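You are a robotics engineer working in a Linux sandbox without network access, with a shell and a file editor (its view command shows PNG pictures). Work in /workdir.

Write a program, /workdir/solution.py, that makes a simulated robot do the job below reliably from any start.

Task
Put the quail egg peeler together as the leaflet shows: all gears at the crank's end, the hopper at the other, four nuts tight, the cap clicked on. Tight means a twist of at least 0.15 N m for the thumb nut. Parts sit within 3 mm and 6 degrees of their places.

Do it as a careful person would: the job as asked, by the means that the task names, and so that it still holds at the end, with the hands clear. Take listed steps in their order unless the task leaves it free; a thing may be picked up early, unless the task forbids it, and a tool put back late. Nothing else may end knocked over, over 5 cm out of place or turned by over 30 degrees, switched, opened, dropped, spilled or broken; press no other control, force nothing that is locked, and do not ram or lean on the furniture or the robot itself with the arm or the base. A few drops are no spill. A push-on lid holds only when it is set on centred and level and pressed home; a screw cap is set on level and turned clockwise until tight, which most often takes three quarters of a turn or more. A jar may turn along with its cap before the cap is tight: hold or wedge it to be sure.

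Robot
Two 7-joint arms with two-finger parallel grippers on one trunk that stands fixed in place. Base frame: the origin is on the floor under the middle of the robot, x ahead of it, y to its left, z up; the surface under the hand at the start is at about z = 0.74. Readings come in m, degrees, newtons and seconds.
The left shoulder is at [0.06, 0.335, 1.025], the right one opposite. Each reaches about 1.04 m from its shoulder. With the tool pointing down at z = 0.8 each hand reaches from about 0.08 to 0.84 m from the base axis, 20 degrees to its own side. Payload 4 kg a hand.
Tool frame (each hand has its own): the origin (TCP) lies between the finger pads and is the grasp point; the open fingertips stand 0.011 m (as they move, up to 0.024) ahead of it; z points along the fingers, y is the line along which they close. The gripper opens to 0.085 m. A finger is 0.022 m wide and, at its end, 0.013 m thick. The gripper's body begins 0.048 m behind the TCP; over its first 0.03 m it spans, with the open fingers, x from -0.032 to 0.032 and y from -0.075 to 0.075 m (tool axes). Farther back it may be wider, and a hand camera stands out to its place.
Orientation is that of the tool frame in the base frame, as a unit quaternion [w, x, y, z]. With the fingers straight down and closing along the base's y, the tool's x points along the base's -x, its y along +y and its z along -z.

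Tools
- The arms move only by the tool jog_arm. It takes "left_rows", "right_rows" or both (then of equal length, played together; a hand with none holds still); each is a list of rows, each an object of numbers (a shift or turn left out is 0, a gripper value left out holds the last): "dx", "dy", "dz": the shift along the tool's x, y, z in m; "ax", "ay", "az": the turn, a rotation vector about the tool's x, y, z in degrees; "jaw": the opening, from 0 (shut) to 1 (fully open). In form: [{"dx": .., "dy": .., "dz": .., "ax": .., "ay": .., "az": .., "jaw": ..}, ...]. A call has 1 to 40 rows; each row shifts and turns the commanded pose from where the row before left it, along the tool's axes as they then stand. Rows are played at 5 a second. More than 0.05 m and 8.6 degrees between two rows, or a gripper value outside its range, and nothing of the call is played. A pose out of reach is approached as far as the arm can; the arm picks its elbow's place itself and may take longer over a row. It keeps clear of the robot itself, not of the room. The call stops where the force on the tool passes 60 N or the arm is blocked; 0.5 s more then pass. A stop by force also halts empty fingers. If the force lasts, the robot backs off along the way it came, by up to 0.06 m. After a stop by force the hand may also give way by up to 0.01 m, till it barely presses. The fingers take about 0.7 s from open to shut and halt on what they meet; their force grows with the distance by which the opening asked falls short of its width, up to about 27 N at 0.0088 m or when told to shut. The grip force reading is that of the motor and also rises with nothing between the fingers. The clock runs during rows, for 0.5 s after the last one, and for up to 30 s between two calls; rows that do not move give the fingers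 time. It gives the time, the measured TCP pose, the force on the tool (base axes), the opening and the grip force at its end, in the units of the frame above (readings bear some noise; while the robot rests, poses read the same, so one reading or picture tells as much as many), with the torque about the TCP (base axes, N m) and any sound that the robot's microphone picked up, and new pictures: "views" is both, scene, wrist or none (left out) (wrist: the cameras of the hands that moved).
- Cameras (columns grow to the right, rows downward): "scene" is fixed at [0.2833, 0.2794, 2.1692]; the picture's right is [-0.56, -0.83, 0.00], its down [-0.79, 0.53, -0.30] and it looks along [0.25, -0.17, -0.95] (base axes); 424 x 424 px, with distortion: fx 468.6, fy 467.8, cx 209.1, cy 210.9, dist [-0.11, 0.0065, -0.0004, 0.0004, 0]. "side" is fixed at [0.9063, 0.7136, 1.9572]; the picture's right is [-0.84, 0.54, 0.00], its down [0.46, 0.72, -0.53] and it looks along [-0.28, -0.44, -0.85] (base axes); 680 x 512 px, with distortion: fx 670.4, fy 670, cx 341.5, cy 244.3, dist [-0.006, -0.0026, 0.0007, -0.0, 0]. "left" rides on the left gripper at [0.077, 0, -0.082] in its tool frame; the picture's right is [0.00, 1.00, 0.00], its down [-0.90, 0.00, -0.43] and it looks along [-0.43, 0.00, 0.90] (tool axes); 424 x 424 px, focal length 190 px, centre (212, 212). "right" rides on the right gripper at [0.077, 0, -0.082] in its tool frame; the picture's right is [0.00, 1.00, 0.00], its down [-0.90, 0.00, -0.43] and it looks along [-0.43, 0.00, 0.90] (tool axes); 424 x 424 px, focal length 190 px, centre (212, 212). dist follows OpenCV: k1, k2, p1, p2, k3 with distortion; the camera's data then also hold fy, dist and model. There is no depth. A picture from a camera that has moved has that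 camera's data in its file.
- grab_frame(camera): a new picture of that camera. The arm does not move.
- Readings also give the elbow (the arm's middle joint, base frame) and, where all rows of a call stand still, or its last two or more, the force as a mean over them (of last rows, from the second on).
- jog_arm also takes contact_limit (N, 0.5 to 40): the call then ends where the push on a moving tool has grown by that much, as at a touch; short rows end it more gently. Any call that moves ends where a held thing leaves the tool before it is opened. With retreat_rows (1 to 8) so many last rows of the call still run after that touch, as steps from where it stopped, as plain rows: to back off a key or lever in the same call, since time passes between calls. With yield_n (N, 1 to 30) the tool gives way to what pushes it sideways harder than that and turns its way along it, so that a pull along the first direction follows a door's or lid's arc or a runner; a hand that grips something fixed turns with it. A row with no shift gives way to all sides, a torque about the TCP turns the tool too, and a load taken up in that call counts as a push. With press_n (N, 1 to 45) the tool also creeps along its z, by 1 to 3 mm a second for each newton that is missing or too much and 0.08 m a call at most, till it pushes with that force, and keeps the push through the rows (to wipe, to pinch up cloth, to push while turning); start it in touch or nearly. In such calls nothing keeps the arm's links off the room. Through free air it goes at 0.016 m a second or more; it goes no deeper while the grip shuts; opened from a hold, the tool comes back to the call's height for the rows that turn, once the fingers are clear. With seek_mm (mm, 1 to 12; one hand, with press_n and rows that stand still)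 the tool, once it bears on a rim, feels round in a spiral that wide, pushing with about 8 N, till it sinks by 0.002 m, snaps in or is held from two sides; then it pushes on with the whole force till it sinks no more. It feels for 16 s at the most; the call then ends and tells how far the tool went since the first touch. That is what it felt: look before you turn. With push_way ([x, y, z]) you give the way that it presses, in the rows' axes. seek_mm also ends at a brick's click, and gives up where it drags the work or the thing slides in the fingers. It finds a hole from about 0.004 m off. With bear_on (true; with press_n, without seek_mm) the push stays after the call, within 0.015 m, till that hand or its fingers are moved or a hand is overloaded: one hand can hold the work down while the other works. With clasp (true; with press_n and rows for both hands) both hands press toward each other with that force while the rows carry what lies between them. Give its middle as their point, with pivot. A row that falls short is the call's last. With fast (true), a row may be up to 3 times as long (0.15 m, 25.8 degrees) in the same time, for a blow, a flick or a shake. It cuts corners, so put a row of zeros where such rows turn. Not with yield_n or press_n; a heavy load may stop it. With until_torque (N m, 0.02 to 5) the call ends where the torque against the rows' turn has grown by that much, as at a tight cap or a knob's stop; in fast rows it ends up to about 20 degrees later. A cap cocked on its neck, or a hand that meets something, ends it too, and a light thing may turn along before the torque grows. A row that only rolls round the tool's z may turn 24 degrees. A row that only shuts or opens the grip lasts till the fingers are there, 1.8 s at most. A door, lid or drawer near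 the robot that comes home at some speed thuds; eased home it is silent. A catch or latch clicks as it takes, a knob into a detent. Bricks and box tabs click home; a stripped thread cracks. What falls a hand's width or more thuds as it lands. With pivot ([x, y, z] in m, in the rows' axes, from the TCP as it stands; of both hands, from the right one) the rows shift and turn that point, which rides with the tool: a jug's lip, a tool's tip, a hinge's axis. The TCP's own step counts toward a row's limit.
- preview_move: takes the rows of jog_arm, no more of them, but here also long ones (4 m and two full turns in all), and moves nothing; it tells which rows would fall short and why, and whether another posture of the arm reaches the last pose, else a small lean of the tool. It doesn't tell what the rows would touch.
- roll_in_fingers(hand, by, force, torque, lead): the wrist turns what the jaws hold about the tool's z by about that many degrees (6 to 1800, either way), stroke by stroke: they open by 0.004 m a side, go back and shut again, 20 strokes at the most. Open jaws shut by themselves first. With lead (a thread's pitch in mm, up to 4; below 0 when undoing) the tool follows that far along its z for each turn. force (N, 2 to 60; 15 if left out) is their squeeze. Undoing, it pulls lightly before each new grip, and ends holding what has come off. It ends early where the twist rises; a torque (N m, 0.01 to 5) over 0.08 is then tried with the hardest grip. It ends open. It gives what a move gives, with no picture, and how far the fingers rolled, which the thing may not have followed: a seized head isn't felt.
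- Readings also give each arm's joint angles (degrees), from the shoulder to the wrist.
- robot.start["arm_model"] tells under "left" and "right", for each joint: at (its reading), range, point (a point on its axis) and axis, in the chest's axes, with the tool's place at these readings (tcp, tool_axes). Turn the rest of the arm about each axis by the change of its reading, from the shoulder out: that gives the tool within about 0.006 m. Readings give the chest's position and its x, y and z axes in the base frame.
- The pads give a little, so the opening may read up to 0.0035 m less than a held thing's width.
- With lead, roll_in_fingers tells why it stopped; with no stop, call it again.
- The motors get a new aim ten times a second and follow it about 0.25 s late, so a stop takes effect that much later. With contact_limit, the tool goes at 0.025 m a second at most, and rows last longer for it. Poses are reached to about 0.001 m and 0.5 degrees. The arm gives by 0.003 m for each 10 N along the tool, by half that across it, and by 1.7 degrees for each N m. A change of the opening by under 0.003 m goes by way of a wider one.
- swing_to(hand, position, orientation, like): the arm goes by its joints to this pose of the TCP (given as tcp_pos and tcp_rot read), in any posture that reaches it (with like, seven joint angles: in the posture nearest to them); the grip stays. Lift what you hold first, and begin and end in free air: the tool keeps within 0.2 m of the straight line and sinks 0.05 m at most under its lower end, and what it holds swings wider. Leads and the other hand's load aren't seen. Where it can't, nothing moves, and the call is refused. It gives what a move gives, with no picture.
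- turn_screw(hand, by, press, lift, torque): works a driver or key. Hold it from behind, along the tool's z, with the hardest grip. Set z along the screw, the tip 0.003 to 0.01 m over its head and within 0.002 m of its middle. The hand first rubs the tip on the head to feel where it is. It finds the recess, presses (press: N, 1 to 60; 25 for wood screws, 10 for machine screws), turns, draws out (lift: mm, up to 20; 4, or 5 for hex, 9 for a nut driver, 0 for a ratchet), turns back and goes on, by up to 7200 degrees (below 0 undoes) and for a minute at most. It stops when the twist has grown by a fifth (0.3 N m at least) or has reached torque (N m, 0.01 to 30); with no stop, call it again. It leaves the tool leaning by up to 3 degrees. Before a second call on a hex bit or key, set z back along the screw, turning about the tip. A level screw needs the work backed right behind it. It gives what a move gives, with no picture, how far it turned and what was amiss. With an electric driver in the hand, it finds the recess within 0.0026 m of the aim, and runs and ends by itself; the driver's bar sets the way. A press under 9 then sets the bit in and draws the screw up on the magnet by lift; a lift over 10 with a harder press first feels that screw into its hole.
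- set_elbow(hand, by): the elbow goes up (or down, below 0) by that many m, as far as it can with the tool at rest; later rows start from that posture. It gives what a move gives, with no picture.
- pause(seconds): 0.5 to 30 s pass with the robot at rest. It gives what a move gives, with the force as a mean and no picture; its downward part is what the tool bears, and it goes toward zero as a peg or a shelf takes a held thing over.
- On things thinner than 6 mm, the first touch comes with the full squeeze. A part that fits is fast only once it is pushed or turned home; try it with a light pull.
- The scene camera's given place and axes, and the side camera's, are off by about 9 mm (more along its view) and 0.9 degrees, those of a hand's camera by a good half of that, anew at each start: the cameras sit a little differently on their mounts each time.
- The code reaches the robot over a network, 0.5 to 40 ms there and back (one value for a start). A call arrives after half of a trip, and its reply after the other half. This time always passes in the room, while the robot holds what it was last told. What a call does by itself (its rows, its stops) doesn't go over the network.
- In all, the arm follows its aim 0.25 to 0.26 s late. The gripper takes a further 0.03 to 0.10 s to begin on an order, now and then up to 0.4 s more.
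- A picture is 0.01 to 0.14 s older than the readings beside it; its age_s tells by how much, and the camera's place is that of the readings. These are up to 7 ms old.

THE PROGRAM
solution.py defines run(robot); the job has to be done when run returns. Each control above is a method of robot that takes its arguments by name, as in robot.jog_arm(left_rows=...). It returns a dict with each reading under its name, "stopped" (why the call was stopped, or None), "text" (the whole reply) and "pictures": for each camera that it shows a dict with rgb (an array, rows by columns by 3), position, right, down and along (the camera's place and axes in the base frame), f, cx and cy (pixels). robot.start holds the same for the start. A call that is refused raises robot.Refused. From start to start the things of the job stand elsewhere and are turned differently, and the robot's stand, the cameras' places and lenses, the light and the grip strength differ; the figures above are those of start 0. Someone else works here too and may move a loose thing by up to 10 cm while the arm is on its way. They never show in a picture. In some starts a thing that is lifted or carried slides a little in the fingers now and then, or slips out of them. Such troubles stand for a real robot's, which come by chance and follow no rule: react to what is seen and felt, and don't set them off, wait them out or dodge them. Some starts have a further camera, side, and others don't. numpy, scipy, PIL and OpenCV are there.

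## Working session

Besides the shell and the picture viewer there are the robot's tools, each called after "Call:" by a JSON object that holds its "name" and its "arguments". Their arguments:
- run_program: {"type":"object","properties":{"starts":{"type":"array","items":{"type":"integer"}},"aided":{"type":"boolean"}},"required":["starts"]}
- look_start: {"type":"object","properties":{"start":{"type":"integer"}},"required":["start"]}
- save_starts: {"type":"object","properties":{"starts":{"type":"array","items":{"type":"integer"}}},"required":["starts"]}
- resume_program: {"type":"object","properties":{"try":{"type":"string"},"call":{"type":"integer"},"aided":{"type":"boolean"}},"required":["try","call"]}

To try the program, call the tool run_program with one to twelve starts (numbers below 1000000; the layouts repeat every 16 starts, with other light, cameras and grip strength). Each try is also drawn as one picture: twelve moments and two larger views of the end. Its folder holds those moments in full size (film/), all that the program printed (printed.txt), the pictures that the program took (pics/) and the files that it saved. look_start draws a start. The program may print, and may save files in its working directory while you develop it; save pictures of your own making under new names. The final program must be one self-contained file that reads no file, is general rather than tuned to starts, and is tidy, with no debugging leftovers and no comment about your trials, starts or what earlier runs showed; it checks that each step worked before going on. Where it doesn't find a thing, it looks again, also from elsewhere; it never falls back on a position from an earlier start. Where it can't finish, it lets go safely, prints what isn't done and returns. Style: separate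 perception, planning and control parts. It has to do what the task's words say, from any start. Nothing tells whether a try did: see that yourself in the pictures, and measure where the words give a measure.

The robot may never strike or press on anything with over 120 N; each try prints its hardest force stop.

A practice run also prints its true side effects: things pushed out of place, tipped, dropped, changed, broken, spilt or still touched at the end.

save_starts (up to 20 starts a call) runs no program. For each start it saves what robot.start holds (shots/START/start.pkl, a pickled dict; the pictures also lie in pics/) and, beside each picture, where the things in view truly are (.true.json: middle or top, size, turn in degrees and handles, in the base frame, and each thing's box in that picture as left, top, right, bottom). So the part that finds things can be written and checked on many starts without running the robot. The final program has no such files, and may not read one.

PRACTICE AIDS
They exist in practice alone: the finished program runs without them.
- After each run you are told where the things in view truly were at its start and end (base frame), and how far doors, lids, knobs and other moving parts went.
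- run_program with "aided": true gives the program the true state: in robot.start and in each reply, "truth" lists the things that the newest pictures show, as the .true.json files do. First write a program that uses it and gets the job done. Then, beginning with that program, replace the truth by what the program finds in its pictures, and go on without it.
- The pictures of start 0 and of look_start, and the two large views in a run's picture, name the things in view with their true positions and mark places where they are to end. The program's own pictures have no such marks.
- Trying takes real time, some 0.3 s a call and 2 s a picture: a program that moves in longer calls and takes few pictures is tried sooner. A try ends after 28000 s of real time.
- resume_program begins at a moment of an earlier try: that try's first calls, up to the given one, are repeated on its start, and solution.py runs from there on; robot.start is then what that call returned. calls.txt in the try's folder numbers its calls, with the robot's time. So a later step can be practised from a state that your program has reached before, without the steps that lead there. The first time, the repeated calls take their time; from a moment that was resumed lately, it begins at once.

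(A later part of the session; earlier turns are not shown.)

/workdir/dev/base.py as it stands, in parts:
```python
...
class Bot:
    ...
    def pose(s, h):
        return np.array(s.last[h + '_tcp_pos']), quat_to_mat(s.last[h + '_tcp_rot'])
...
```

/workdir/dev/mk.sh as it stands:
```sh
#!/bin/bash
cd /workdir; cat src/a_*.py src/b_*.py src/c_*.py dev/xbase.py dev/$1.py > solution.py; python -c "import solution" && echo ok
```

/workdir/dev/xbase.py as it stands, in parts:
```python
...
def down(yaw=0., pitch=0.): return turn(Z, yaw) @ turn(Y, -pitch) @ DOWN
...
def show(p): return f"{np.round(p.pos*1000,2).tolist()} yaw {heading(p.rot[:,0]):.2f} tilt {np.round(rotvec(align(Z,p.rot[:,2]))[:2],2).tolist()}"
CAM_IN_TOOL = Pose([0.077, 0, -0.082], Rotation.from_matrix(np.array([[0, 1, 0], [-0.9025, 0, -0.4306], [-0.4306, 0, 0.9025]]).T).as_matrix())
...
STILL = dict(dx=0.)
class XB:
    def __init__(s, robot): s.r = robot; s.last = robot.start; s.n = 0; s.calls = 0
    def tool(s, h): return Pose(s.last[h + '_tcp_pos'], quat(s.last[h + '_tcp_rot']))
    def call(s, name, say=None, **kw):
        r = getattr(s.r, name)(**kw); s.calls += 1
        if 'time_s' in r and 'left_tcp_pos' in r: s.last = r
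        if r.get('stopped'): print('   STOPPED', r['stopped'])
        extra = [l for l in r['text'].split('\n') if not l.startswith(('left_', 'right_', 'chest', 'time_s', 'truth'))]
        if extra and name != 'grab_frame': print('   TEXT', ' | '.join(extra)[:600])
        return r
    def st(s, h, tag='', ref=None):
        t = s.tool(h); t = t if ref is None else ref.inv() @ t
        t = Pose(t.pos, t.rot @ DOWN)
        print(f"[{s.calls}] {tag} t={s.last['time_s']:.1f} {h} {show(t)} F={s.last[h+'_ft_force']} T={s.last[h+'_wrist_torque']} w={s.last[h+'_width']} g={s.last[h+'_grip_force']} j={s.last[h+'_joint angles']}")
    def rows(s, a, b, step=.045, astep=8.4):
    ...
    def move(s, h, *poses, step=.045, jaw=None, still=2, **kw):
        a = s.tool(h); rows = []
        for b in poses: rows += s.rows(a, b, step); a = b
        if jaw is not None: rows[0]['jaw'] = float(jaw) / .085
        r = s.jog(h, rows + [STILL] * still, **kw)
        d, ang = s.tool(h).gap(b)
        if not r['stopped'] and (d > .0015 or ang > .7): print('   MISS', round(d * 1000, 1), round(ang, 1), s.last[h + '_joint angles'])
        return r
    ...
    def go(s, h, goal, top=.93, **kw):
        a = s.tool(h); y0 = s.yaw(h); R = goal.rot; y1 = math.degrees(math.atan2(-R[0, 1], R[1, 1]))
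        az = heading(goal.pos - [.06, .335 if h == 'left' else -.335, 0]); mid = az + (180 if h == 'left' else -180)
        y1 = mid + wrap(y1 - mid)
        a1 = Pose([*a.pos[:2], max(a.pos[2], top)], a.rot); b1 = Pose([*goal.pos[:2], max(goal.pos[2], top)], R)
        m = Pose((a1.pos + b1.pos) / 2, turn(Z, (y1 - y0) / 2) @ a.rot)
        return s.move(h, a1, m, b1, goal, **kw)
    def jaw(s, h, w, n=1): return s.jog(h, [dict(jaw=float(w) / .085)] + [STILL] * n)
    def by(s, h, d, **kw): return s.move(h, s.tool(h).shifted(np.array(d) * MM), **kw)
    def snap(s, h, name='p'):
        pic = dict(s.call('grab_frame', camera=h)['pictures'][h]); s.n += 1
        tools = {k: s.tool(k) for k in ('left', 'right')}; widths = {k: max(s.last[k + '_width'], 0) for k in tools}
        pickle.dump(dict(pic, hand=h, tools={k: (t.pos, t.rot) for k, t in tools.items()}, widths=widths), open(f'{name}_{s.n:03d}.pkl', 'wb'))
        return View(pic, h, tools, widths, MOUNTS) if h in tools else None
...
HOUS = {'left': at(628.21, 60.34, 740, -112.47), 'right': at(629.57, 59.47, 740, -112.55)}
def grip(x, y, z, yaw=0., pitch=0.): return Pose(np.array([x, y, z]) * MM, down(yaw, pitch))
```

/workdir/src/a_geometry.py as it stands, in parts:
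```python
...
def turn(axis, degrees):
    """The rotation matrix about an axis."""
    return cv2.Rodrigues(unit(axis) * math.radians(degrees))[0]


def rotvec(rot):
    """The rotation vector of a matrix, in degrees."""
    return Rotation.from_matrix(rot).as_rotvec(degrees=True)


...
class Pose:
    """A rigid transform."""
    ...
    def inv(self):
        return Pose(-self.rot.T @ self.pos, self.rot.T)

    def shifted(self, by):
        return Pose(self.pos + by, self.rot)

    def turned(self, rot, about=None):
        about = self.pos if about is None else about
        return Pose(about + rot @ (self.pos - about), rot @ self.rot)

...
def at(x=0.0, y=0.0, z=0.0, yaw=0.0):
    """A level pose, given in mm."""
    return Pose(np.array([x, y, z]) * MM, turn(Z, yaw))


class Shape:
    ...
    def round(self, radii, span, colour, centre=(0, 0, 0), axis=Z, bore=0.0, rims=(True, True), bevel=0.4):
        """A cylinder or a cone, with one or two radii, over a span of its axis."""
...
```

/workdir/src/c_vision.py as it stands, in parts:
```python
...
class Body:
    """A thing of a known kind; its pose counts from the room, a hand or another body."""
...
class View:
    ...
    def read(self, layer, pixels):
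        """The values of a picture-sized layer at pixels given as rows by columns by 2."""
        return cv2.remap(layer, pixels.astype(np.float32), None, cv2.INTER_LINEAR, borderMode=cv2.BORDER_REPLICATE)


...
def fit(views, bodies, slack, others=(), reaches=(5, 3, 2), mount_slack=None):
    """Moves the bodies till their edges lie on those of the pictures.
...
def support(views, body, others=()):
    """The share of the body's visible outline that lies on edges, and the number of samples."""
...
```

View /workdir/v/scenes.png

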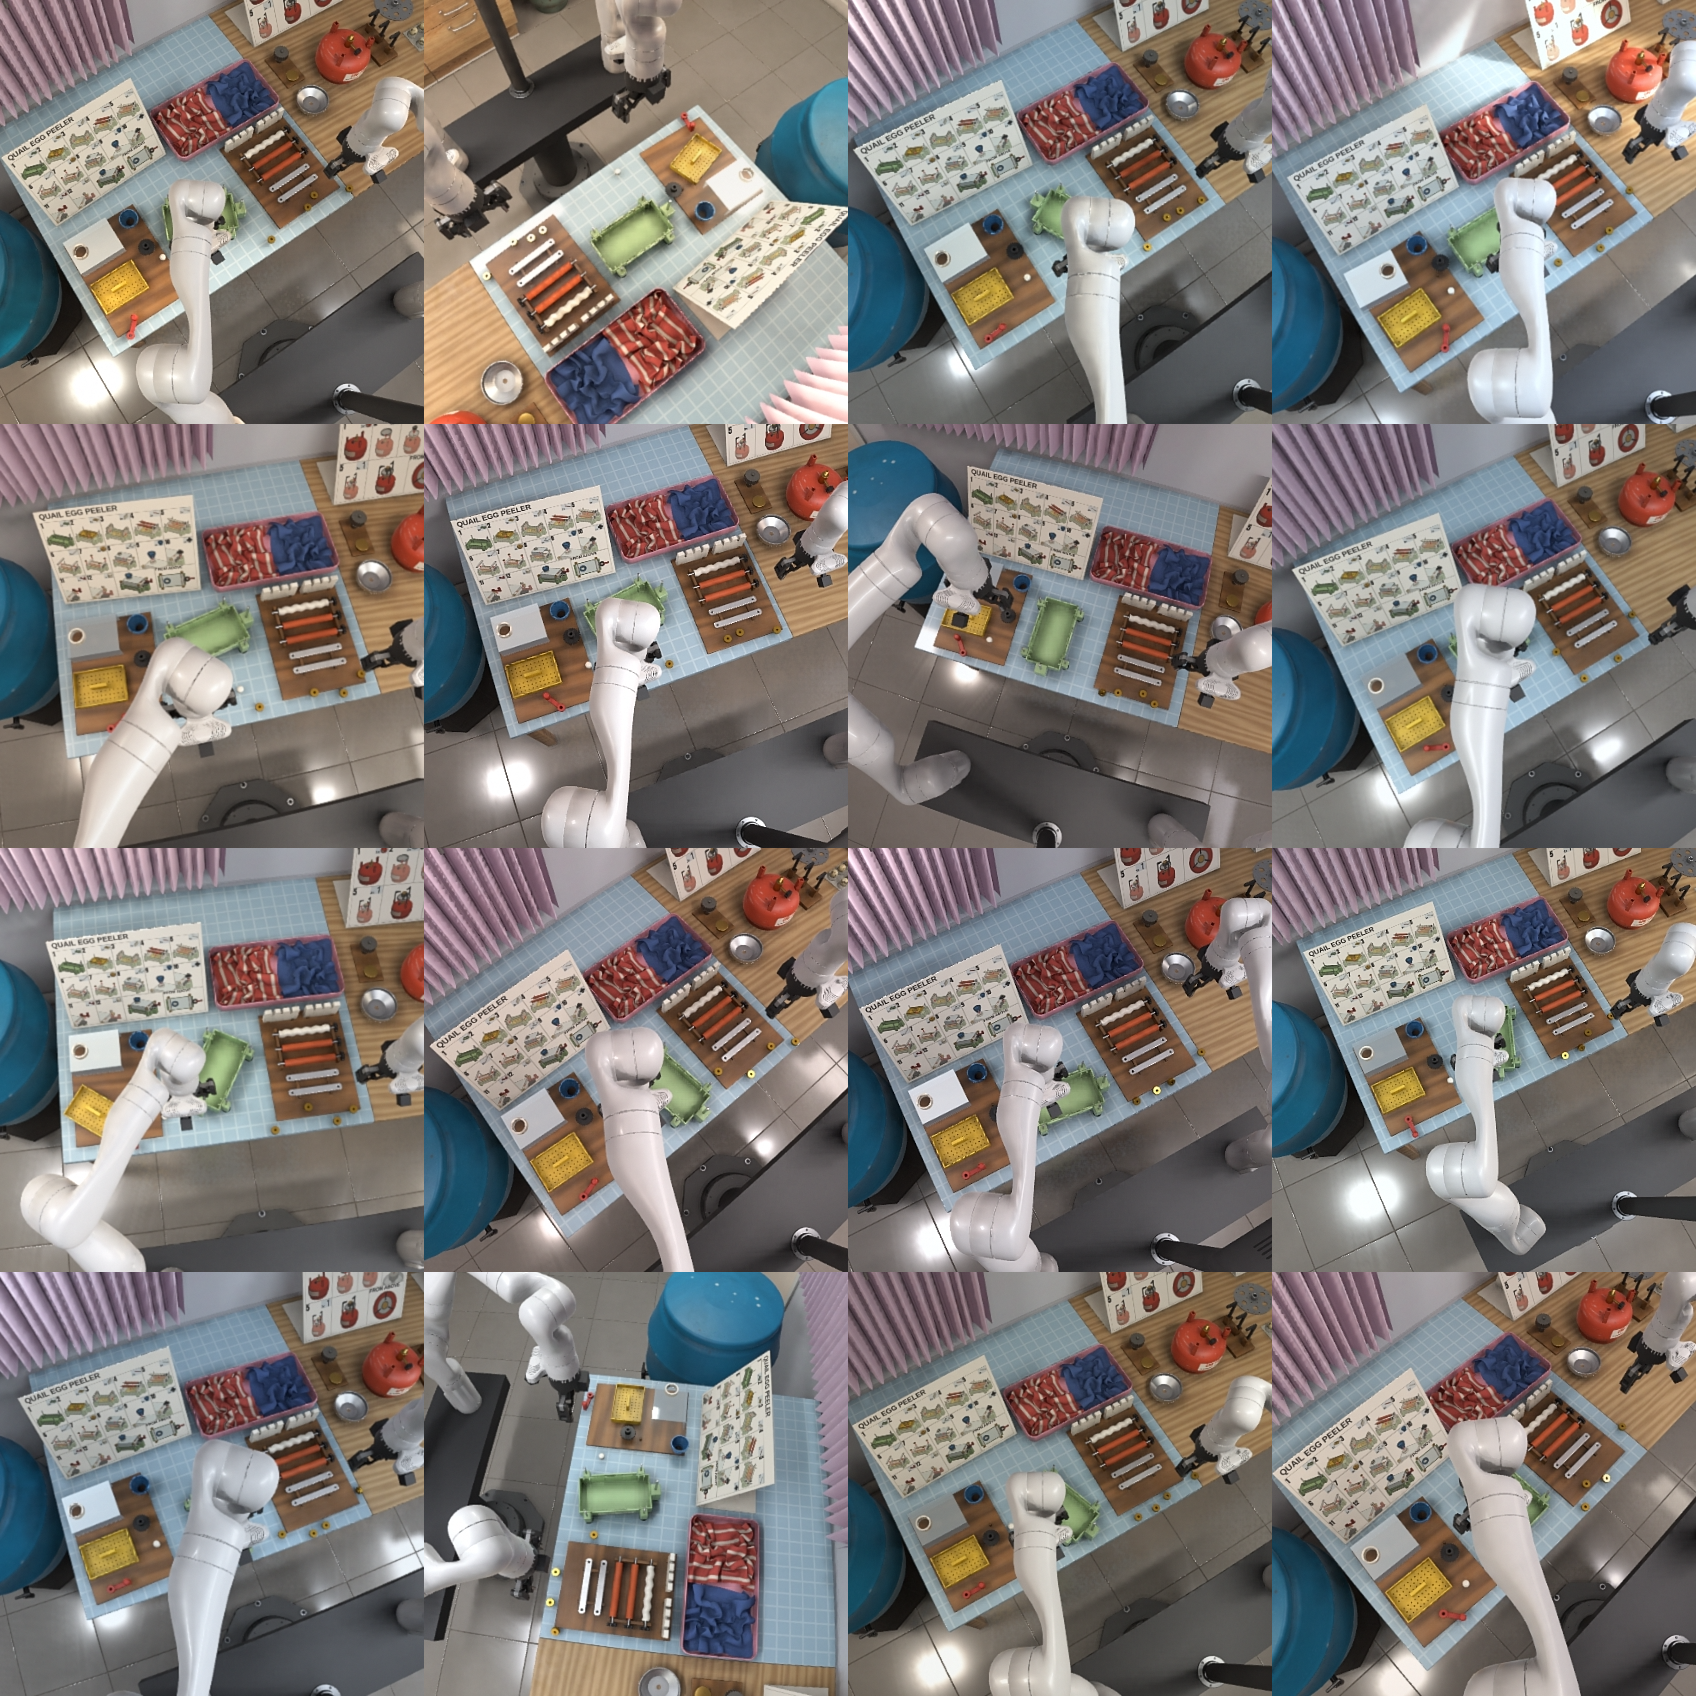

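```bash
cd /workdir && cat >> dev/xbase.py <<'E'
FLAT = (5, 5, .3, .05, .05, 4)
def look(b, h, target, dist, yaw, pitch=0., name='look', top=.93):
    R = down(yaw, pitch); cam = Pose((0, 0, 0), R) @ CAM_IN_TOOL
    b.go(h, Pose(np.array(target) - cam.rot[:, 2] * dist - cam.pos, R), top=top)
    return b.snap(h, name)
def trim(b, h, goal, n=1):
    for i in range(n):
        e = goal.inv() @ b.tool(h); print('   err', (e.pos * 1000).round(2), rotvec(e.rot).round(2))
        b.move(h, goal, still=1)
    e = goal.inv() @ b.tool(h); print('   err', (e.pos * 1000).round(2), rotvec(e.rot).round(2))
def pick(b, h, body, g, w, others=(), hover=.05, lift=.05, round_=False):
    b.go(h, (body.pose @ g).shifted(Z * hover), jaw=w)
    v = b.snap(h, body.kind); was = body.pose
    fit([v], [body], [FLAT[:5] + (.01 if round_ else 4,)], others)
    print(' seen', body.kind, show(body.pose), np.round(support([v], body, others), 2))
    G = body.pose @ g
    b.move(h, G.shifted(Z * .02), still=0); b.move(h, G, contact_limit=6); b.st(h, 'at', body.pose)
    b.jaw(h, 0); b.st(h, 'shut', body.pose)
    b.move(h, b.tool(h).shifted(Z * .02), b.tool(h).shifted(Z * lift), step=.01); b.st(h, 'lifted', body.pose)
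    body.pose, body.parent = g.inv(), h
def place(b, h, body, H, target, hover, w, others=(), round_=False, force=6, over=.003, release=True, top=.95):
    b.go(h, (H.pose @ target @ body.pose.inv()).shifted(Z * hover), top=top)
    v = b.snap(h, body.kind + '_over'); was = body.pose
    fit([v], [body], [(3, .3, 3, .3, 4, .3)], [H, *others]); fit([v], [H], [(3, 3, .3, .05, .05, 2)], [body, *others])
    print(' in hand', show(was.inv() @ body.pose), np.round(support([v], body, [H, *others]), 2), 'housing', show(H.pose), np.round(support([v], H, [body, *others]), 2))
    G = H.pose @ target @ body.pose.inv()
    trim(b, h, G.shifted(Z * hover), 2)
    b.move(h, G.shifted(-Z * over), contact_limit=force, step=.01, still=0); b.st(h, 'down', H.pose)
    print('  part at', show(H.pose.inv() @ b.tool(h) @ body.pose))
    if release: let_go(b, h, body, H, w, others)
def let_go(b, h, body, H, w, others=()):
    body.pose, body.parent = H.pose.inv() @ b.tool(h) @ body.pose, H
    b.jaw(h, w); b.st(h, 'open', H.pose); b.by(h, (0, 0, 70)); v = b.snap(h, body.kind + '_after')
    fit([v], [body], [(2, 2, 2, 1, 1, 1)], [H, *others]); print('  ends at', show(body.pose), np.round(support([v], body, [H, *others]), 2))
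    for t in b.last.get('truth', []):
        if body.kind in t['name']: print('   TRUTH', t)
def park(b, h): b.go(h, grip(420, 400 if h == 'left' else -400, 1020, 90 if h == 'left' else -90))
E
sed -i "s/if not l.startswith(('left_', 'right_',/if not l.startswith(('left', 'right',/" dev/xbase.py
cat > dev/x2.py <<'E'

def run(robot):
    b = XB(robot); h = 'left'; H0 = HOUS[h]
    g = grip(0, -56.5, 52, 180)
    b.go(h, (H0 @ g).shifted(Z * .06), jaw=.035); b.move(h, H0 @ g, contact_limit=5); b.jaw(h, 0)
    H1 = at(560, 18, 740, 180)
    b.move(h, H1 @ g, step=.01); b.st(h, 'dragged', H1); b.jaw(h, .035); b.by(h, (0, 0, 100))
    HL = Body('housing', H1)
    V = [look(b, h, H1([0, 0, .04]), .26, y, p) for y, p in ((90, 0), (0, 0))]
    fit(V, [HL], [(10, 10, .01, .01, .01, 8)], reaches=(12, 8, 5, 3, 2)); print(show(HL.pose), support(V, HL))
    K = Body('basket', at(582, 377, 748, -90))
    pick(b, h, K, grip(0, 0, 32, 180), .035)
    place(b, h, K, HL, at(0, 0, 12, 180), .06, .03)
    park(b, h)
    h = 'right'; HR = Body('housing', HL.pose); K.parent = HR
    P = [Body('plate', at(778.9, -189, 748, -88.9)), Body('plate', at(781.2, -313, 748, -88.9))]
    pick(b, h, P[1], grip(-27, 0, 62, 0), .035, P, hover=.03, lift=.08)
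    place(b, h, P[1], HR, at(85, 0, 12, 90), .05, .025, [K])
    pick(b, h, P[0], grip(27, 0, 62, 0), .035, P, hover=.03, lift=.08)
    place(b, h, P[0], HR, at(-85, 0, 12, 90), .05, .025, [K])
    done = [K, *P]
    for kind, p, t in (('roller', at(632.4, -253.7, 766.2, -88.9), at(0, 27, 60.5)), ('roller', at(678.4, -252.9, 766.2, -88.9), at(0, -27, 60.5)), ('worm', at(724.4, -252, 766.2, -88.9), at(0, 0, 68.5))):
        R = Body(kind, p)
        pick(b, h, R, grip(0, 0, 13, 0), .036, lift=.06)
        place(b, h, R, HR, t, .03, .03, done); done.append(R)
    for p, t, off in ((at(543, -256, 756, -88.9), at(85, 0, 78, 90), -27), (at(587, -255, 756, -88.9), at(-85, 0, 78, 90), 0)):
        R = Body('bar', p)
        pick(b, h, R, grip(off, 0, 21, 0), .034, lift=.06)
        place(b, h, R, HR, t, .03, .028, done); done.append(R)
    print('HL', show(HL.pose), 'HR', show(HR.pose))
E
dev/mk.sh x2
```

```text
ok
```

Call:
{"name": "run_program", "arguments": {"starts": [0], "aided": true}}

```text
start 0: the program ran to its end; ended at 183 s after 123 calls; force stops 0; side effects: none; picture: runs/007_start0/film.png
truly, at the start (base frame, m): peeler housing middle [0.623, 0.045, 0.806], turned -112.0 degrees; shell basket middle [0.583, 0.376, 0.765], turned -90.0 degrees; bearing plate middle [0.778, -0.189, 0.781], turned -89.0 degrees; clamp bar middle [0.542, -0.256, 0.76], turned -89.0 degrees; bearing plate middle [0.781, -0.313, 0.781], turned -89.0 degrees; clamp bar middle [0.586, -0.255, 0.76], turned -89.0 degrees; rubber roller middle [0.632, -0.257, 0.766], turned -89.0 degrees; rubber roller middle [0.678, -0.256, 0.766], turned -89.0 degrees; feed worm middle [0.724, -0.255, 0.766], turned -89.0 degrees; peeler hood middle [0.725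, 0.376, 0.782], turned -90.0 degrees; egg hopper middle [0.74, 0.245, 0.771], turned -90.0 degrees; crown gear middle [0.64, 0.245, 0.772], turned -90.0 degrees; crank middle [0.462, 0.405, 0.767], turned -45.0 degrees; thumb nut middle [0.454, -0.09, 0.747], turned 12.0 degrees; thumb nut middle [0.474, -0.246, 0.755], turned -160.0 degrees; thumb nut middle [0.495, -0.287, 0.755], turned -89.0 degrees
truly, at the end (base frame, m): peeler housing middle [0.528, 0.05, 0.806], turned -170.0 degrees; shell basket middle [0.522, 0.065, 0.795], turned -2.0 degrees; bearing plate middle [0.654, 0.011, 0.822], turned -97.0 degrees; clamp bar middle [0.479, 0.013, 0.821], turned -85.0 degrees; bearing plate middle [0.514, -0.011, 0.801], turned -76.0 degrees; clamp bar middle [0.638, 0.018, 0.846], turned -91.0 degrees; rubber roller middle [0.559, -0.004, 0.821], turned 173.0 degrees; rubber roller middle [0.561, 0.041, 0.806], turned 179.0 degrees; feed worm middle [0.544, 0.019, 0.806], turned 172.0 degrees; peeler hood middle [0.725, 0.376, 0.782], turned -90.0 degrees; egg hopper middle [0.74, 0.245, 0.771], turned -90.0 degrees; crown gear middle [0.64, 0.245, 0.772], turned -90.0 degrees; crank middle [0.462, 0.405, 0.767], turned -45.0 degrees; thumb nut middle [0.454, -0.09, 0.747], turned 12.0 degrees; thumb nut middle [0.474, -0.246, 0.755], turned -160.0 degrees; thumb nut middle [0.495, -0.287, 0.755], turned -89.0 degrees
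e': [0.586, -0.255, 0.76], 'size': [0.156, 0.018, 0.008], 'yaw': -89.0, 'tilt': 0, 'foot_top_z': [0.756, 0.764]}
   MISS 1.6 0.3 [-3.7, 45.2, -20.3, 84.6, 17.7, 53.6, 69.6]
 seen bar [587.01, -255.07, 755.97] yaw -88.88 tilt [-0.0, -0.0] [ 0.97 67.6 ]
[113] at t=170.6 right [0.03, 0.09, 21.33] yaw 0.01 tilt [-0.24, 0.08] F=[1.5, 0.8, -0.5] T=[0.02, 0.01, 0.0] w=0.0341 g=0.0 j=[-3.0, 49.5, -18.8, 86.7, 19.4, 47.2, 68.2]
[114] shut t=171.7 right [0.03, 0.09, 21.33] yaw 0.01 tilt [-0.24, 0.08] F=[0.2, -0.4, -0.6] T=[0.03, 0.0, 0.0] w=0.0181 g=26.3 j=[-3.0, 49.5, -18.8, 86.7, 19.4, 47.2, 68.3]
[115] lifted t=174.0 right [-0.26, 0.29, 82.03] yaw 0.01 tilt [-0.24, 0.08] F=[1.0, -0.9, -0.8] T=[-0.04, 0.01, 0.0] w=0.0181 g=26.7 j=[-4.0, 44.3, -20.7, 84.2, 17.5, 54.8, 69.7]
   MISS 9.3 1.0 [25.5, 62.5, -18.8, 35.7, 17.0, 82.5, 54.7]
 in hand [0.29, 0.25, -2.29] yaw -0.03 tilt [-0.01, -1.86] [ 0.93 53.6 ] housing [559.87, 14.87, 740.02] yaw -179.65 tilt [0.0, 0.0] [  0.43 153.8 ]
   err [ 2.74  5.8  -6.  ] [-0.95 -1.54 -0.76]
   MISS 6.5 0.8 [24.1, 60.8, -19.6, 39.8, 16.0, 79.4, 54.0]
   err [ 1.57  1.79 -6.04] [-0.81  0.24 -0.11]
   MISS 6.4 0.5 [24.1, 61.0, -19.6, 39.4, 15.8, 79.9, 54.0]
   err [ 1.57  1.29 -6.04] [-0.48  0.24  0.05]
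   STOPPED stopped in row 2 (right hand): the force on the tool changed by as much as was asked; the commanded pose now lies on the row's line, as far along as the tool got
   TEXT stopped in row 2 (right hand): the force on the tool changed by as much as was asked; the commanded pose now lies on the row's line, as far along as the tool got
[120] down t=180.7 right [-86.53, -1.2, 137.78] yaw 89.99 tilt [-2.18, 1.06] F=[-0.1, -0.7, 2.1] T=[0.02, -0.01, 0.03] w=0.0181 g=27.0 j=[24.1, 60.6, -19.5, 40.2, 15.9, 79.1, 53.8]
  part at [-87.22, -1.8, 114.5] yaw 89.92 tilt [-0.32, 1.05]
[121] open t=181.8 right [-86.43, -1.3, 137.18] yaw 89.99 tilt [-2.18, 1.06] F=[0.3, 0.0, 0.9] T=[-0.01, 0.0, -0.01] w=0.0279 g=0.1 j=[24.1, 60.5, -19.5, 40.3, 15.9, 78.9, 53.8]
  ends at [-87.34, -1.64, 114.85] yaw 90.14 tilt [-0.06, 1.05] [ 0.43 67.6 ]
   TRUTH {'name': 'clamp bar', 'centre': [0.479, 0.013, 0.821], 'size': [0.156, 0.018, 0.008], 'yaw': -85.0, 'tilt': 52, 'foot_top_z': [0.791, 0.852]}
   TRUTH {'name': 'clamp bar', 'centre': [0.638, 0.018, 0.846], 'size': [0.156, 0.018, 0.008], 'yaw': -91.0, 'tilt': 109, 'foot_top_z': [0.831, 0.862]}
HL [563.26, 13.14, 739.98] yaw -179.70 tilt [-0.0, 0.0] HR [559.87, 14.87, 740.02] yaw -179.65 tilt [0.0, 0.0]
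```

```bash
cd /workdir; grep -v "TEXT stopped in row" runs/007_start0/printed.txt | sed 's/ j=.*//; s/the force on the tool changed.*//' | cut -c1-220
```

```text
   MISS 7.3 2.8 [8.8, 54.3, -33.7, 79.4, 33.3, 56.0, 127.2]
[4] dragged t=11.3 left [-4.8, -62.0, 51.9] yaw -177.25 tilt [-0.01, 0.46] F=[6.4, 3.8, 0.3] T=[-0.32, -0.12, 1.17] w=0.0314 g=26.6
   MISS 1.6 0.4 [27.5, 47.6, -17.1, 56.8, 13.2, 77.4, 47.6]
[563.88, 13.98, 740.0] yaw 179.74 tilt [0.0, -0.0] (np.float64(0.30158468526698395), np.float64(972.2))
   MISS 1.6 0.4 [-14.9, 43.3, -16.2, 86.9, 14.1, 52.1, 84.2]
 seen basket [581.82, 377.22, 747.93] yaw -89.84 tilt [0.01, -0.01] [  0.88 130.4 ]
   MISS 2.0 0.3 [-14.5, 45.7, -15.6, 88.3, 14.7, 47.8, 83.1]
[14] at t=28.7 left [-0.68, -0.51, 31.77] yaw -179.84 tilt [0.15, -0.17] F=[0.2, 0.3, -0.1] T=[0.01, 0.01, -0.02] w=0.0346 g=0.0
[15] shut t=30.0 left [-0.58, -0.41, 32.07] yaw -179.84 tilt [-0.25, 0.08] F=[0.1, -0.3, 0.6] T=[-0.02, 0.05, 0.01] w=0.0099 g=27.3
[16] lifted t=32.3 left [-0.68, -0.1, 82.07] yaw -179.84 tilt [-0.25, 0.08] F=[0.1, 0.5, -0.5] T=[0.03, 0.0, -0.01] w=0.0099 g=27.2
   MISS 4.7 0.2 [33.4, 48.5, 2.6, 69.1, -2.0, 62.3, -30.3]
 in hand [1.35, 0.35, -0.48] yaw 0.13 tilt [-0.02, 1.44] [  0.56 108.  ] housing [563.26, 13.14, 739.98] yaw -179.70 tilt [-0.0, 0.0] [1.400e-01 1.896e+02]
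   err [ 2.71 -0.52 -4.11] [-0.03 -1.21  0.51]
   MISS 4.5 0.5 [33.9, 47.5, 3.0, 71.3, -1.7, 59.7, -31.1]
   err [ 2.2  -0.62 -3.83] [-0.25  0.28  0.28]
   MISS 4.4 0.5 [34.0, 47.4, 3.0, 71.4, -1.7, 59.5, -31.1]
   err [ 2.3  -0.72 -3.72] [-0.25  0.39  0.17]
   STOPPED stopped in row 2 (left hand): 
[21] down t=39.8 left [-0.14, -0.26, 108.22] yaw -0.18 tilt [0.35, 1.95] F=[-0.1, 0.8, 2.8] T=[0.03, 0.14, -0.04] w=0.0099 g=26.7
  part at [-2.59, -0.41, 75.8] yaw 179.94 tilt [0.37, 0.51]
[22] open t=41.1 left [-0.14, -0.26, 108.22] yaw -0.18 tilt [0.35, 1.95] F=[0.2, 0.3, -0.2] T=[0.0, 0.03, -0.01] w=0.0302 g=0.1
  ends at [-3.45, -0.45, 77.07] yaw 178.49 tilt [-0.13, -0.35] [  0.48 142.4 ]
   TRUTH {'name': 'shell basket', 'centre': [0.569, 0.021, 0.813], 'size': [0.146, 0.101, 0.034], 'yaw': -4.0, 'tilt': 3, 'foot_top_z': [0.792, 0.834]}
   MISS 98.1 5.1 [2.9, 72.1, -38.8, 3.0, 38.3, 105.2, 91.4]
 seen plate [781.36, -312.99, 748.0] yaw -88.99 tilt [-0.0, -0.0] [  0.92 131.2 ]
[29] at t=53.2 right [-27.09, 0.42, 63.4] yaw -0.11 tilt [0.16, 0.32] F=[-0.1, -0.2, 0.3] T=[0.01, -0.01, -0.01] w=0.0355 g=0.2
[30] shut t=54.5 right [-26.89, 0.12, 63.4] yaw -0.12 tilt [0.08, 0.24] F=[-1.7, 0.1, 0.0] T=[0.02, 0.03, 0.05] w=0.0122 g=26.4
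   MISS 20.8 0.5 [3.2, 78.0, -36.5, 1.1, 36.0, 100.6, 87.0]
[31] lifted t=56.6 right [-27.42, -1.38, 122.7] yaw -0.03 tilt [0.57, 0.4] F=[-0.1, 0.3, -0.5] T=[0.03, -0.02, 0.01] w=0.0122 g=26.9
   MISS 443.0 1.1 [3.2, 76.5, -36.2, 1.3, 35.9, 101.6, 86.9]
 in hand [-0.12, 0.05, -0.42] yaw -0.06 tilt [-0.33, -0.07] [ 0.92 95.8 ] housing [563.26, 13.14, 739.98] yaw -179.70 tilt [-0.0, 0.0] [0. 0.]
   err [-326.98  298.18  -23.03] [-0.56  0.01 -0.52]
   MISS 4.4 1.2 [24.4, 46.7, -32.3, 77.3, 26.8, 62.7, 30.6]
   err [-1.71  2.53 -3.16] [-0.8  -0.07 -0.85]
   err [ 0.2  -0.07 -0.97] [ 0.01  0.09 -0.12]
   STOPPED stopped in row 3 (right hand): 
[36] down t=63.2 right [85.41, -28.81, 117.91] yaw 90.67 tilt [-0.33, 0.65] F=[4.1, 0.3, -0.8] T=[0.06, -0.05, 0.23] w=0.0124 g=26.4
  part at [84.34, -2.28, 55.35] yaw 90.61 tilt [-0.25, 0.32]
[37] open t=64.3 right [85.52, -28.21, 117.31] yaw 90.10 tilt [-0.32, 0.65] F=[-0.4, 0.1, -1.1] T=[0.02, 0.0, -0.01] w=0.0257 g=0.0
  ends at [84.27, -0.79, 55.61] yaw 90.75 tilt [0.09, 0.78] [  0.4 124.2]
   TRUTH {'name': 'bearing plate', 'centre': [0.778, -0.189, 0.781], 'size': [0.103, 0.012, 0.066], 'yaw': -89.0, 'tilt': 0, 'foot_top_z': [0.748, 0.814]}
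   TRUTH {'name': 'bearing plate', 'centre': [0.515, -0.006, 0.801], 'size': [0.103, 0.012, 0.066], 'yaw': -76.0, 'tilt': 90, 'foot_top_z': [0.792, 0.81]}
   MISS 95.4 0.3 [11.0, 73.2, -27.6, 1.3, 27.2, 105.5, 79.6]
 seen plate [778.73, -188.76, 748.02] yaw -88.99 tilt [0.0, -0.0] [  0.93 115.2 ]
[43] at t=72.2 right [26.25, 0.2, 60.98] yaw 0.21 tilt [-0.08, 0.08] F=[0.3, 0.4, 0.2] T=[0.01, -0.01, 0.02] w=0.0349 g=0.0
[44] shut t=73.7 right [26.25, 0.2, 61.18] yaw 0.21 tilt [-0.08, 0.08] F=[0.2, -1.4, 0.5] T=[-0.04, -0.01, 0.04] w=0.012 g=27.0
   MISS 59.7 0.4 [8.8, 80.6, -16.7, 1.8, 16.7, 97.5, 81.8]
[45] lifted t=75.4 right [26.02, -1.39, 81.48] yaw 0.13 tilt [0.24, -0.08] F=[0.2, 0.1, -1.4] T=[-0.02, 0.0, 0.03] w=0.012 g=26.9
   MISS 239.7 0.9 [8.8, 79.3, -16.7, 1.2, 16.5, 99.1, 82.0]
 in hand [0.57, 0.32, 1.39] yaw -0.01 tilt [-0.26, 0.08] [ 0.95 74.8 ] housing [563.26, 13.14, 739.98] yaw -179.70 tilt [-0.0, 0.0] [0. 5.]
   err [-203.52  127.22   14.88] [-0.15  0.16 -0.82]
   err [ 0.55  0.2  -1.08] [-0.07  0.24  0.23]
   err [-0.34  0.19  0.92] [ 0.02 -0.32 -0.34]
   STOPPED stopped in row 3 (right hand): 
[50] down t=81.5 right [-84.6, 26.59, 109.02] yaw 90.35 tilt [-0.0, 0.33] F=[-0.5, -0.2, 0.5] T=[-0.04, 0.0, 0.03] w=0.012 g=26.5
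  part at [-85.11, 0.16, 48.41] yaw 90.34 tilt [-0.08, 0.07]
[51] open t=82.6 right [-84.5, 26.39, 108.82] yaw 89.78 tilt [0.0, 0.16] F=[0.4, 0.1, 0.0] T=[0.01, 0.02, 0.05] w=0.0255 g=0.0
  ends at [-85.31, 0.24, 48.57] yaw 90.21 tilt [-0.14, 0.18] [ 0.92 98.2 ]
   TRUTH {'name': 'bearing plate', 'centre': [0.648, 0.013, 0.821], 'size': [0.103, 0.012, 0.066], 'yaw': -89.0, 'tilt': 0, 'foot_top_z': [0.788, 0.854]}
   TRUTH {'name': 'bearing plate', 'centre': [0.515, -0.006, 0.801], 'size': [0.103, 0.012, 0.066], 'yaw': -76.0, 'tilt': 90, 'foot_top_z': [0.792, 0.81]}
   MISS 2.1 0.3 [-1.2, 49.5, -17.0, 73.5, 15.3, 59.2, 73.2]
 seen roller [632.44, -254.05, 766.03] yaw -88.88 tilt [0.0, 0.0] [  0.86 152.  ]
[57] at t=89.5 right [-0.44, 0.27, 12.27] yaw 0.18 tilt [0.16, 0.16] F=[-0.6, 0.4, 0.9] T=[0.0, -0.04, 0.01] w=0.0363 g=0.2
[58] shut t=90.8 right [-0.44, 0.27, 12.37] yaw 0.10 tilt [0.16, 0.16] F=[-1.0, 0.6, 0.2] T=[-0.03, -0.01, 0.04] w=0.0193 g=26.9
[59] lifted t=93.3 right [0.44, -0.35, 72.37] yaw 0.18 tilt [0.16, 0.16] F=[-0.3, 0.6, -0.4] T=[0.0, 0.01, -0.01] w=0.0193 g=26.9
   MISS 1.9 0.4 [33.1, 48.4, 1.7, 70.0, -1.2, 61.3, -30.8]
 in hand [-0.06, -0.44, 0.72] yaw -0.20 tilt [-0.0, 1.71] [ 0.95 80.2 ] housing [562.18, 13.81, 739.97] yaw -179.29 tilt [-0.0, 0.0] [ 0.34 66.2 ]
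   err [-0.7   0.27 -2.13] [0.01 2.06 0.45]
   MISS 2.2 0.7 [32.3, 49.5, 1.3, 67.7, -1.7, 63.7, -29.9]
   err [ 0.91  0.39 -1.98] [0.01 0.69 0.22]
   err [ 1.08 -0.51 -0.09] [ 0.13 -0.23 -0.24]
   STOPPED stopped in row 2 (right hand): 
[64] down t=100.9 right [-1.28, 26.92, 98.43] yaw -0.02 tilt [-0.01, -2.17] F=[1.0, 0.5, 1.4] T=[0.0, -0.16, -0.02] w=0.0195 g=27.0
  part at [-0.88, 26.48, 86.16] yaw -0.22 tilt [-0.02, -0.46]
[65] open t=102.0 right [-0.08, 27.11, 97.53] yaw -0.02 tilt [0.1, -2.75] F=[0.3, -0.9, 0.2] T=[0.02, -0.01, -0.05] w=0.0297 g=0.1
  ends at [-0.23, 26.14, 85.93] yaw -0.32 tilt [-0.01, 0.78] [ 0.84 92.4 ]
   TRUTH {'name': 'rubber roller', 'centre': [0.559, -0.013, 0.825], 'size': [0.198, 0.026, 0.026], 'yaw': -180.0, 'tilt': 16, 'foot_top_z': [0.797, 0.854]}
   TRUTH {'name': 'rubber roller', 'centre': [0.678, -0.256, 0.766], 'size': [0.198, 0.026, 0.026], 'yaw': -89.0, 'tilt': 11, 'foot_top_z': [0.75, 0.781]}
   MISS 2.2 0.4 [-0.7, 55.4, -17.6, 60.9, 15.7, 65.7, 75.4]
 seen roller [678.61, -252.96, 766.01] yaw -88.92 tilt [0.01, 0.0] [  0.85 152.  ]
[71] at t=110.1 right [0.53, -0.42, 12.29] yaw -0.11 tilt [-0.08, -0.25] F=[0.3, -0.1, -0.4] T=[-0.01, -0.02, 0.0] w=0.0365 g=0.0
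[72] shut t=111.2 right [0.54, -0.32, 12.39] yaw -0.11 tilt [-0.17, -0.33] F=[0.4, -0.7, 1.6] T=[-0.05, -0.03, 0.01] w=0.0196 g=26.9
[73] lifted t=113.7 right [-0.27, -0.41, 72.59] yaw -0.11 tilt [-0.08, -0.25] F=[-0.1, 0.3, -1.2] T=[-0.01, 0.01, -0.01] w=0.0196 g=27.0
   MISS 1.7 0.6 [36.9, 52.5, 1.0, 61.3, -0.7, 65.9, -35.0]
 in hand [-0.74, -0.33, 0.81] yaw -0.11 tilt [-0.0, 2.29] [ 0.93 83.2 ] housing [561.12, 14.86, 739.97] yaw 179.82 tilt [0.0, 0.0] [ 0.28 72.6 ]
   err [-0.54  0.33 -1.7 ] [ 0.09  2.64 -1.23]
   MISS 4.2 0.6 [36.3, 53.9, 0.7, 57.9, -1.8, 69.5, -35.5]
   err [-0.03 -1.47 -3.92] [0.12 0.58 0.15]
   MISS 1.6 0.4 [36.0, 54.3, 0.5, 57.6, -1.9, 69.8, -35.0]
   err [ 0.58 -0.77 -1.24] [ 0.23  0.24 -0.2 ]
   STOPPED stopped in row 3 (right hand): 
[78] down t=121.8 right [-1.18, -27.34, 91.63] yaw 0.30 tilt [-0.22, -2.06] F=[-1.3, -1.4, 1.3] T=[-0.02, 0.04, 0.0] w=0.0196 g=26.5
  part at [-1.48, -27.73, 79.42] yaw 0.19 tilt [-0.23, 0.24]
[79] open t=122.9 right [-1.08, -27.44, 91.53] yaw 0.19 tilt [-0.22, -2.06] F=[-0.3, 0.2, 0.9] T=[-0.02, -0.02, -0.01] w=0.0296 g=0.0
  ends at [-1.29, -30.11, 81.22] yaw -0.54 tilt [-0.23, 0.26] [ 0.81 89.  ]
   TRUTH {'name': 'rubber roller', 'centre': [0.559, -0.011, 0.825], 'size': [0.198, 0.026, 0.026], 'yaw': -180.0, 'tilt': 25, 'foot_top_z': [0.795, 0.855]}
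   TRUTH {'name': 'rubber roller', 'centre': [0.559, 0.045, 0.819], 'size': [0.198, 0.026, 0.026], 'yaw': 179.0, 'tilt': 38, 'foot_top_z': [0.782, 0.857]}
 seen worm [724.85, -252.05, 766.13] yaw -89.41 tilt [0.0, -0.0] [  0.65 153.  ]
[85] at t=131.1 right [0.45, 0.35, 12.07] yaw 0.06 tilt [0.24, 0.24] F=[0.0, 0.4, -0.8] T=[0.0, 0.01, 0.01] w=0.0363 g=0.1
[86] shut t=132.2 right [0.45, 0.25, 12.27] yaw 0.06 tilt [0.24, 0.24] F=[-0.7, -0.7, -0.3] T=[-0.02, -0.03, 0.0] w=0.0217 g=26.8
[87] lifted t=134.7 right [0.55, 0.55, 72.97] yaw 0.06 tilt [0.24, 0.24] F=[-1.3, -0.2, 0.0] T=[0.04, 0.02, 0.0] w=0.0217 g=26.4
   MISS 5.2 0.2 [35.2, 50.2, 1.2, 64.0, -1.0, 65.7, -34.5]
 in hand [-0.89, 0.08, 1.6] yaw 0.03 tilt [-0.0, 0.48] [ 0.65 96.8 ] housing [562.11, 13.58, 740.0] yaw 179.95 tilt [-0.0, 0.0] [ 0.37 66.2 ]
   err [ 0.63 -4.54 -5.5 ] [0.   0.59 0.26]
   MISS 5.8 0.9 [35.0, 50.1, 1.0, 64.5, -0.9, 65.0, -33.9]
   err [ 0.64 -3.64 -4.5 ] [ 0.23  0.82 -0.08]
   MISS 5.6 0.8 [34.7, 50.0, 0.8, 64.6, -1.1, 65.0, -33.6]
   err [ 0.64 -3.24 -4.5 ] [ 0.46  0.59 -0.2 ]
   STOPPED stopped in row 2 (right hand): 
[92] down t=142.2 right [0.51, -3.72, 113.5] yaw 0.05 tilt [-0.46, 0.11] F=[-0.5, 0.6, -0.5] T=[0.03, 0.0, -0.01] w=0.0217 g=26.8
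  part at [-0.4, -3.74, 102.1] yaw 0.08 tilt [-0.46, 0.59]
[93] open t=143.4 right [-0.39, -3.32, 114.4] yaw 0.05 tilt [-0.46, 0.23] F=[0.0, 2.1, 0.8] T=[-0.03, 0.01, 0.03] w=0.0304 g=0.0
  ends at [-2.32, -3.27, 101.32] yaw -0.54 tilt [-0.46, 0.62] [  0.66 108.2 ]
   TRUTH {'name': 'feed worm', 'centre': [0.545, 0.019, 0.804], 'size': [0.198, 0.026, 0.026], 'yaw': 173.0, 'tilt': 47, 'foot_top_z': [0.778, 0.83]}
 seen bar [542.9, -256.21, 755.98] yaw -88.89 tilt [-0.0, -0.0] [ 0.95 69.2 ]
[99] at t=151.4 right [-26.43, -0.68, 21.62] yaw 0.03 tilt [-0.24, -0.08] F=[0.4, -0.6, 1.1] T=[0.03, -0.02, -0.06] w=0.0346 g=0.0
[100] shut t=152.7 right [-26.33, -0.69, 21.42] yaw 0.03 tilt [0.08, 0.24] F=[0.0, 0.1, 0.0] T=[0.03, 0.01, 0.04] w=0.0179 g=27.2
[101] lifted t=155.0 right [-26.02, -0.59, 81.62] yaw 0.03 tilt [-0.08, -0.08] F=[-0.6, 0.1, -0.9] T=[0.03, -0.03, 0.01] w=0.0179 g=27.1
 in hand [0.74, 0.35, -2.12] yaw 0.10 tilt [-0.01, -1.43] [ 0.86 58.2 ] housing [561.47, 14.54, 740.0] yaw -178.75 tilt [0.0, -0.0] [  0.41 264.4 ]
   err [0.68 0.63 3.93] [-0.33 -1.11  1.15]
   err [ 0.3   0.02 -0.58] [ 0.01 -0.3  -0.3 ]
   err [ 0.3  -0.08 -0.28] [ 0.   -0.3   0.27]
   MISS 2.6 0.3 [29.2, 46.1, -21.2, 79.7, 16.9, 56.4, 37.3]
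[106] down t=162.3 right [84.81, -26.63, 101.3] yaw 89.64 tilt [-1.38, -0.06] F=[-1.0, 0.0, 2.7] T=[-0.21, 0.0, 0.0] w=0.0179 g=26.7
  part at [84.66, 0.55, 77.52] yaw 89.74 tilt [0.06, -0.09]
[107] open t=163.4 right [85.01, -26.53, 98.7] yaw 89.88 tilt [-1.86, -0.22] F=[0.7, -0.4, -0.4] T=[0.0, -0.01, 0.0] w=0.0279 g=0.1
  ends at [84.28, -0.22, 77.45] yaw 90.10 tilt [0.07, -0.11] [ 0.51 37.8 ]
   TRUTH {'name': 'clamp bar', 'centre': [0.48, 0.013, 0.823], 'size': [0.156, 0.018, 0.008], 'yaw': -85.0, 'tilt': 44, 'foot_top_z': [0.793, 0.853]}
   TRUTH {'name': 'clamp bar', 'centre': [0.586, -0.255, 0.76], 'size': [0.156, 0.018, 0.008], 'yaw': -89.0, 'tilt': 0, 'foot_top_z': [0.756, 0.764]}
   MISS 1.6 0.3 [-3.7, 45.2, -20.3, 84.6, 17.7, 53.6, 69.6]
 seen bar [587.01, -255.07, 755.97] yaw -88.88 tilt [-0.0, -0.0] [ 0.97 67.6 ]
[113] at t=170.6 right [0.03, 0.09, 21.33] yaw 0.01 tilt [-0.24, 0.08] F=[1.5, 0.8, -0.5] T=[0.02, 0.01, 0.0] w=0.0341 g=0.0
[114] shut t=171.7 right [0.03, 0.09, 21.33] yaw 0.01 tilt [-0.24, 0.08] F=[0.2, -0.4, -0.6] T=[0.03, 0.0, 0.0] w=0.0181 g=26.3
[115] lifted t=174.0 right [-0.26, 0.29, 82.03] yaw 0.01 tilt [-0.24, 0.08] F=[1.0, -0.9, -0.8] T=[-0.04, 0.01, 0.0] w=0.0181 g=26.7
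   MISS 9.3 1.0 [25.5, 62.5, -18.8, 35.7, 17.0, 82.5, 54.7]
 in hand [0.29, 0.25, -2.29] yaw -0.03 tilt [-0.01, -1.86] [ 0.93 53.6 ] housing [559.87, 14.87, 740.02] yaw -179.65 tilt [0.0, 0.0] [  0.43 153.8 ]
   err [ 2.74  5.8  -6.  ] [-0.95 -1.54 -0.76]
   MISS 6.5 0.8 [24.1, 60.8, -19.6, 39.8, 16.0, 79.4, 54.0]
   err [ 1.57  1.79 -6.04] [-0.81  0.24 -0.11]
   MISS 6.4 0.5 [24.1, 61.0, -19.6, 39.4, 15.8, 79.9, 54.0]
   err [ 1.57  1.29 -6.04] [-0.48  0.24  0.05]
   STOPPED stopped in row 2 (right hand): 
[120] down t=180.7 right [-86.53, -1.2, 137.78] yaw 89.99 tilt [-2.18, 1.06] F=[-0.1, -0.7, 2.1] T=[0.02, -0.01, 0.03] w=0.0181 g=27.0
  part at [-87.22, -1.8, 114.5] yaw 89.92 tilt [-0.32, 1.05]
[121] open t=181.8 right [-86.43, -1.3, 137.18] yaw 89.99 tilt [-2.18, 1.06] F=[0.3, 0.0, 0.9] T=[-0.01, 0.0, -0.01] w=0.0279 g=0.1
  ends at [-87.34, -1.64, 114.85] yaw 90.14 tilt [-0.06, 1.05] [ 0.43 67.6 ]
   TRUTH {'name': 'clamp bar', 'centre': [0.479, 0.013, 0.821], 'size': [0.156, 0.018, 0.008], 'yaw': -85.0, 'tilt': 52, 'foot_top_z': [0.791, 0.852]}
   TRUTH {'name': 'clamp bar', 'centre': [0.638, 0.018, 0.846], 'size': [0.156, 0.018, 0.008], 'yaw': -91.0, 'tilt': 109, 'foot_top_z': [0.831, 0.862]}
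HL [563.26, 13.14, 739.98] yaw -179.70 tilt [-0.0, 0.0] HR [559.87, 14.87, 740.02] yaw -179.65 tilt [0.0, 0.0]
```

```bash
cd /workdir && python - <<'E'
s=open('dev/xbase.py').read()
s=s.replace("""        if r.get('stopped'): print('   STOPPED', r['stopped'])
""","""        if r.get('stopped'): print('   STOPPED', r['stopped'][:60 if 'as was asked' in r['stopped'] else 400])
""")
s=s.replace("'time_s', 'truth'))]","'time_s', 'truth', 'stopped in row'))]")
s=s.replace(""" g={s.last[h+'_grip_force']} j={s.last[h+'_joint angles']}")""","""")""")
s=s.replace("""        return s.move(h, a1, m, b1, goal, **kw)""","""        return s.move(h, lean(h, a1), lean(h, m), lean(h, b1), goal, **kw)""")
s=s.replace("class XB:","""def lean(h, p, reach=.725):
    sh = np.array([.06, .335 if h == 'left' else -.335, 1.025])
    for i in range(60):
        if np.linalg.norm(p([0, 0, -.3095]) - sh) < reach: break
        p = p.turned(turn(np.cross(p.rot[:, 2], p.pos - sh), 1))
    return p
class XB:""")
s=s.replace("if not r['stopped'] and (d > .0015 or ang > .7)","if not r['stopped'] and (d > .0025 or ang > 1)")
s=s.replace("b.go(h, (body.pose @ g).shifted(Z * hover), jaw=w)","b.go(h, lean(h, (body.pose @ g).shifted(Z * hover)), jaw=w)")
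s=s.replace("b.move(h, G.shifted(Z * .02), still=0); b.move(h, G, contact_limit=6); b.st(h, 'at', body.pose)","b.move(h, G.shifted(Z * .015), still=0); b.move(h, G, contact_limit=6)")
s=s.replace("b.tool(h).shifted(Z * .02), b.tool(h).shifted(Z * lift), step=.01); b.st(h, 'lifted', body.pose)","b.tool(h).shifted(Z * .012), lean(h, b.tool(h).shifted(Z * lift)), step=.01, still=0)")
s=s.replace("    G = H.pose @ target @ body.pose.inv()\n","    G = H.pose @ target @ body.pose.inv()\n    assert support([v], H, [body, *others])[0] > .6\n")
s=s.replace("trim(b, h, G.shifted(Z * hover), 2)","trim(b, h, G.shifted(Z * hover), 1)")
s=s.replace("        e = goal.inv() @ b.tool(h); print('   err', (e.pos * 1000).round(2), rotvec(e.rot).round(2))\n        b.move","        b.move")
s=s.replace("    if release: let_go","    if release:\n        assert abs((H.pose.inv() @ b.tool(h) @ body.pose).pos[2] - target.pos[2]) < .006\n        let_go")
s=s.replace("b.jaw(h, w); b.st(h, 'open', H.pose); b.by(h, (0, 0, 70));","b.jaw(h, w); b.move(h, b.tool(h).shifted(Z * .03), lean(h, b.tool(h).shifted(Z * .07)));")
s=s.replace("if body.kind in t['name']: print('   TRUTH', t)","if body.kind in t['name'] and np.linalg.norm(np.array(t['centre']) - H.pose.pos) < .19: print('   TRUTH', t['centre'], t['yaw'], t['tilt'], t['foot_top_z'])")
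s=s.replace("[(3, .3, 3, .3, 4, .3)]","[(2, .3, 1, .2, .7, .3)]")
open('dev/xbase.py','w').write(s)
s=open('dev/x2.py').read()
s=s.replace("g = grip(0, -56.5, 52, 180)","g = grip(45, -56.5, 52, 180)").replace("at(560, 18, 740, 180)","at(560, 40, 740, -112.47)")
s=s.replace("print(show(HL.pose), support(V, HL))","print(show(HL.pose), support(V, HL)); assert support(V, HL)[0] > .7")
s=s.replace("at(0, 0, 12, 180), .06","at(0, 0, 12, 0), .045").replace("grip(27, 0, 62, 0)","grip(27, 0, 62, 0, 0)")
open('dev/x2.py','w').write(s)
E
dev/mk.sh x2
```

```text
ok
```

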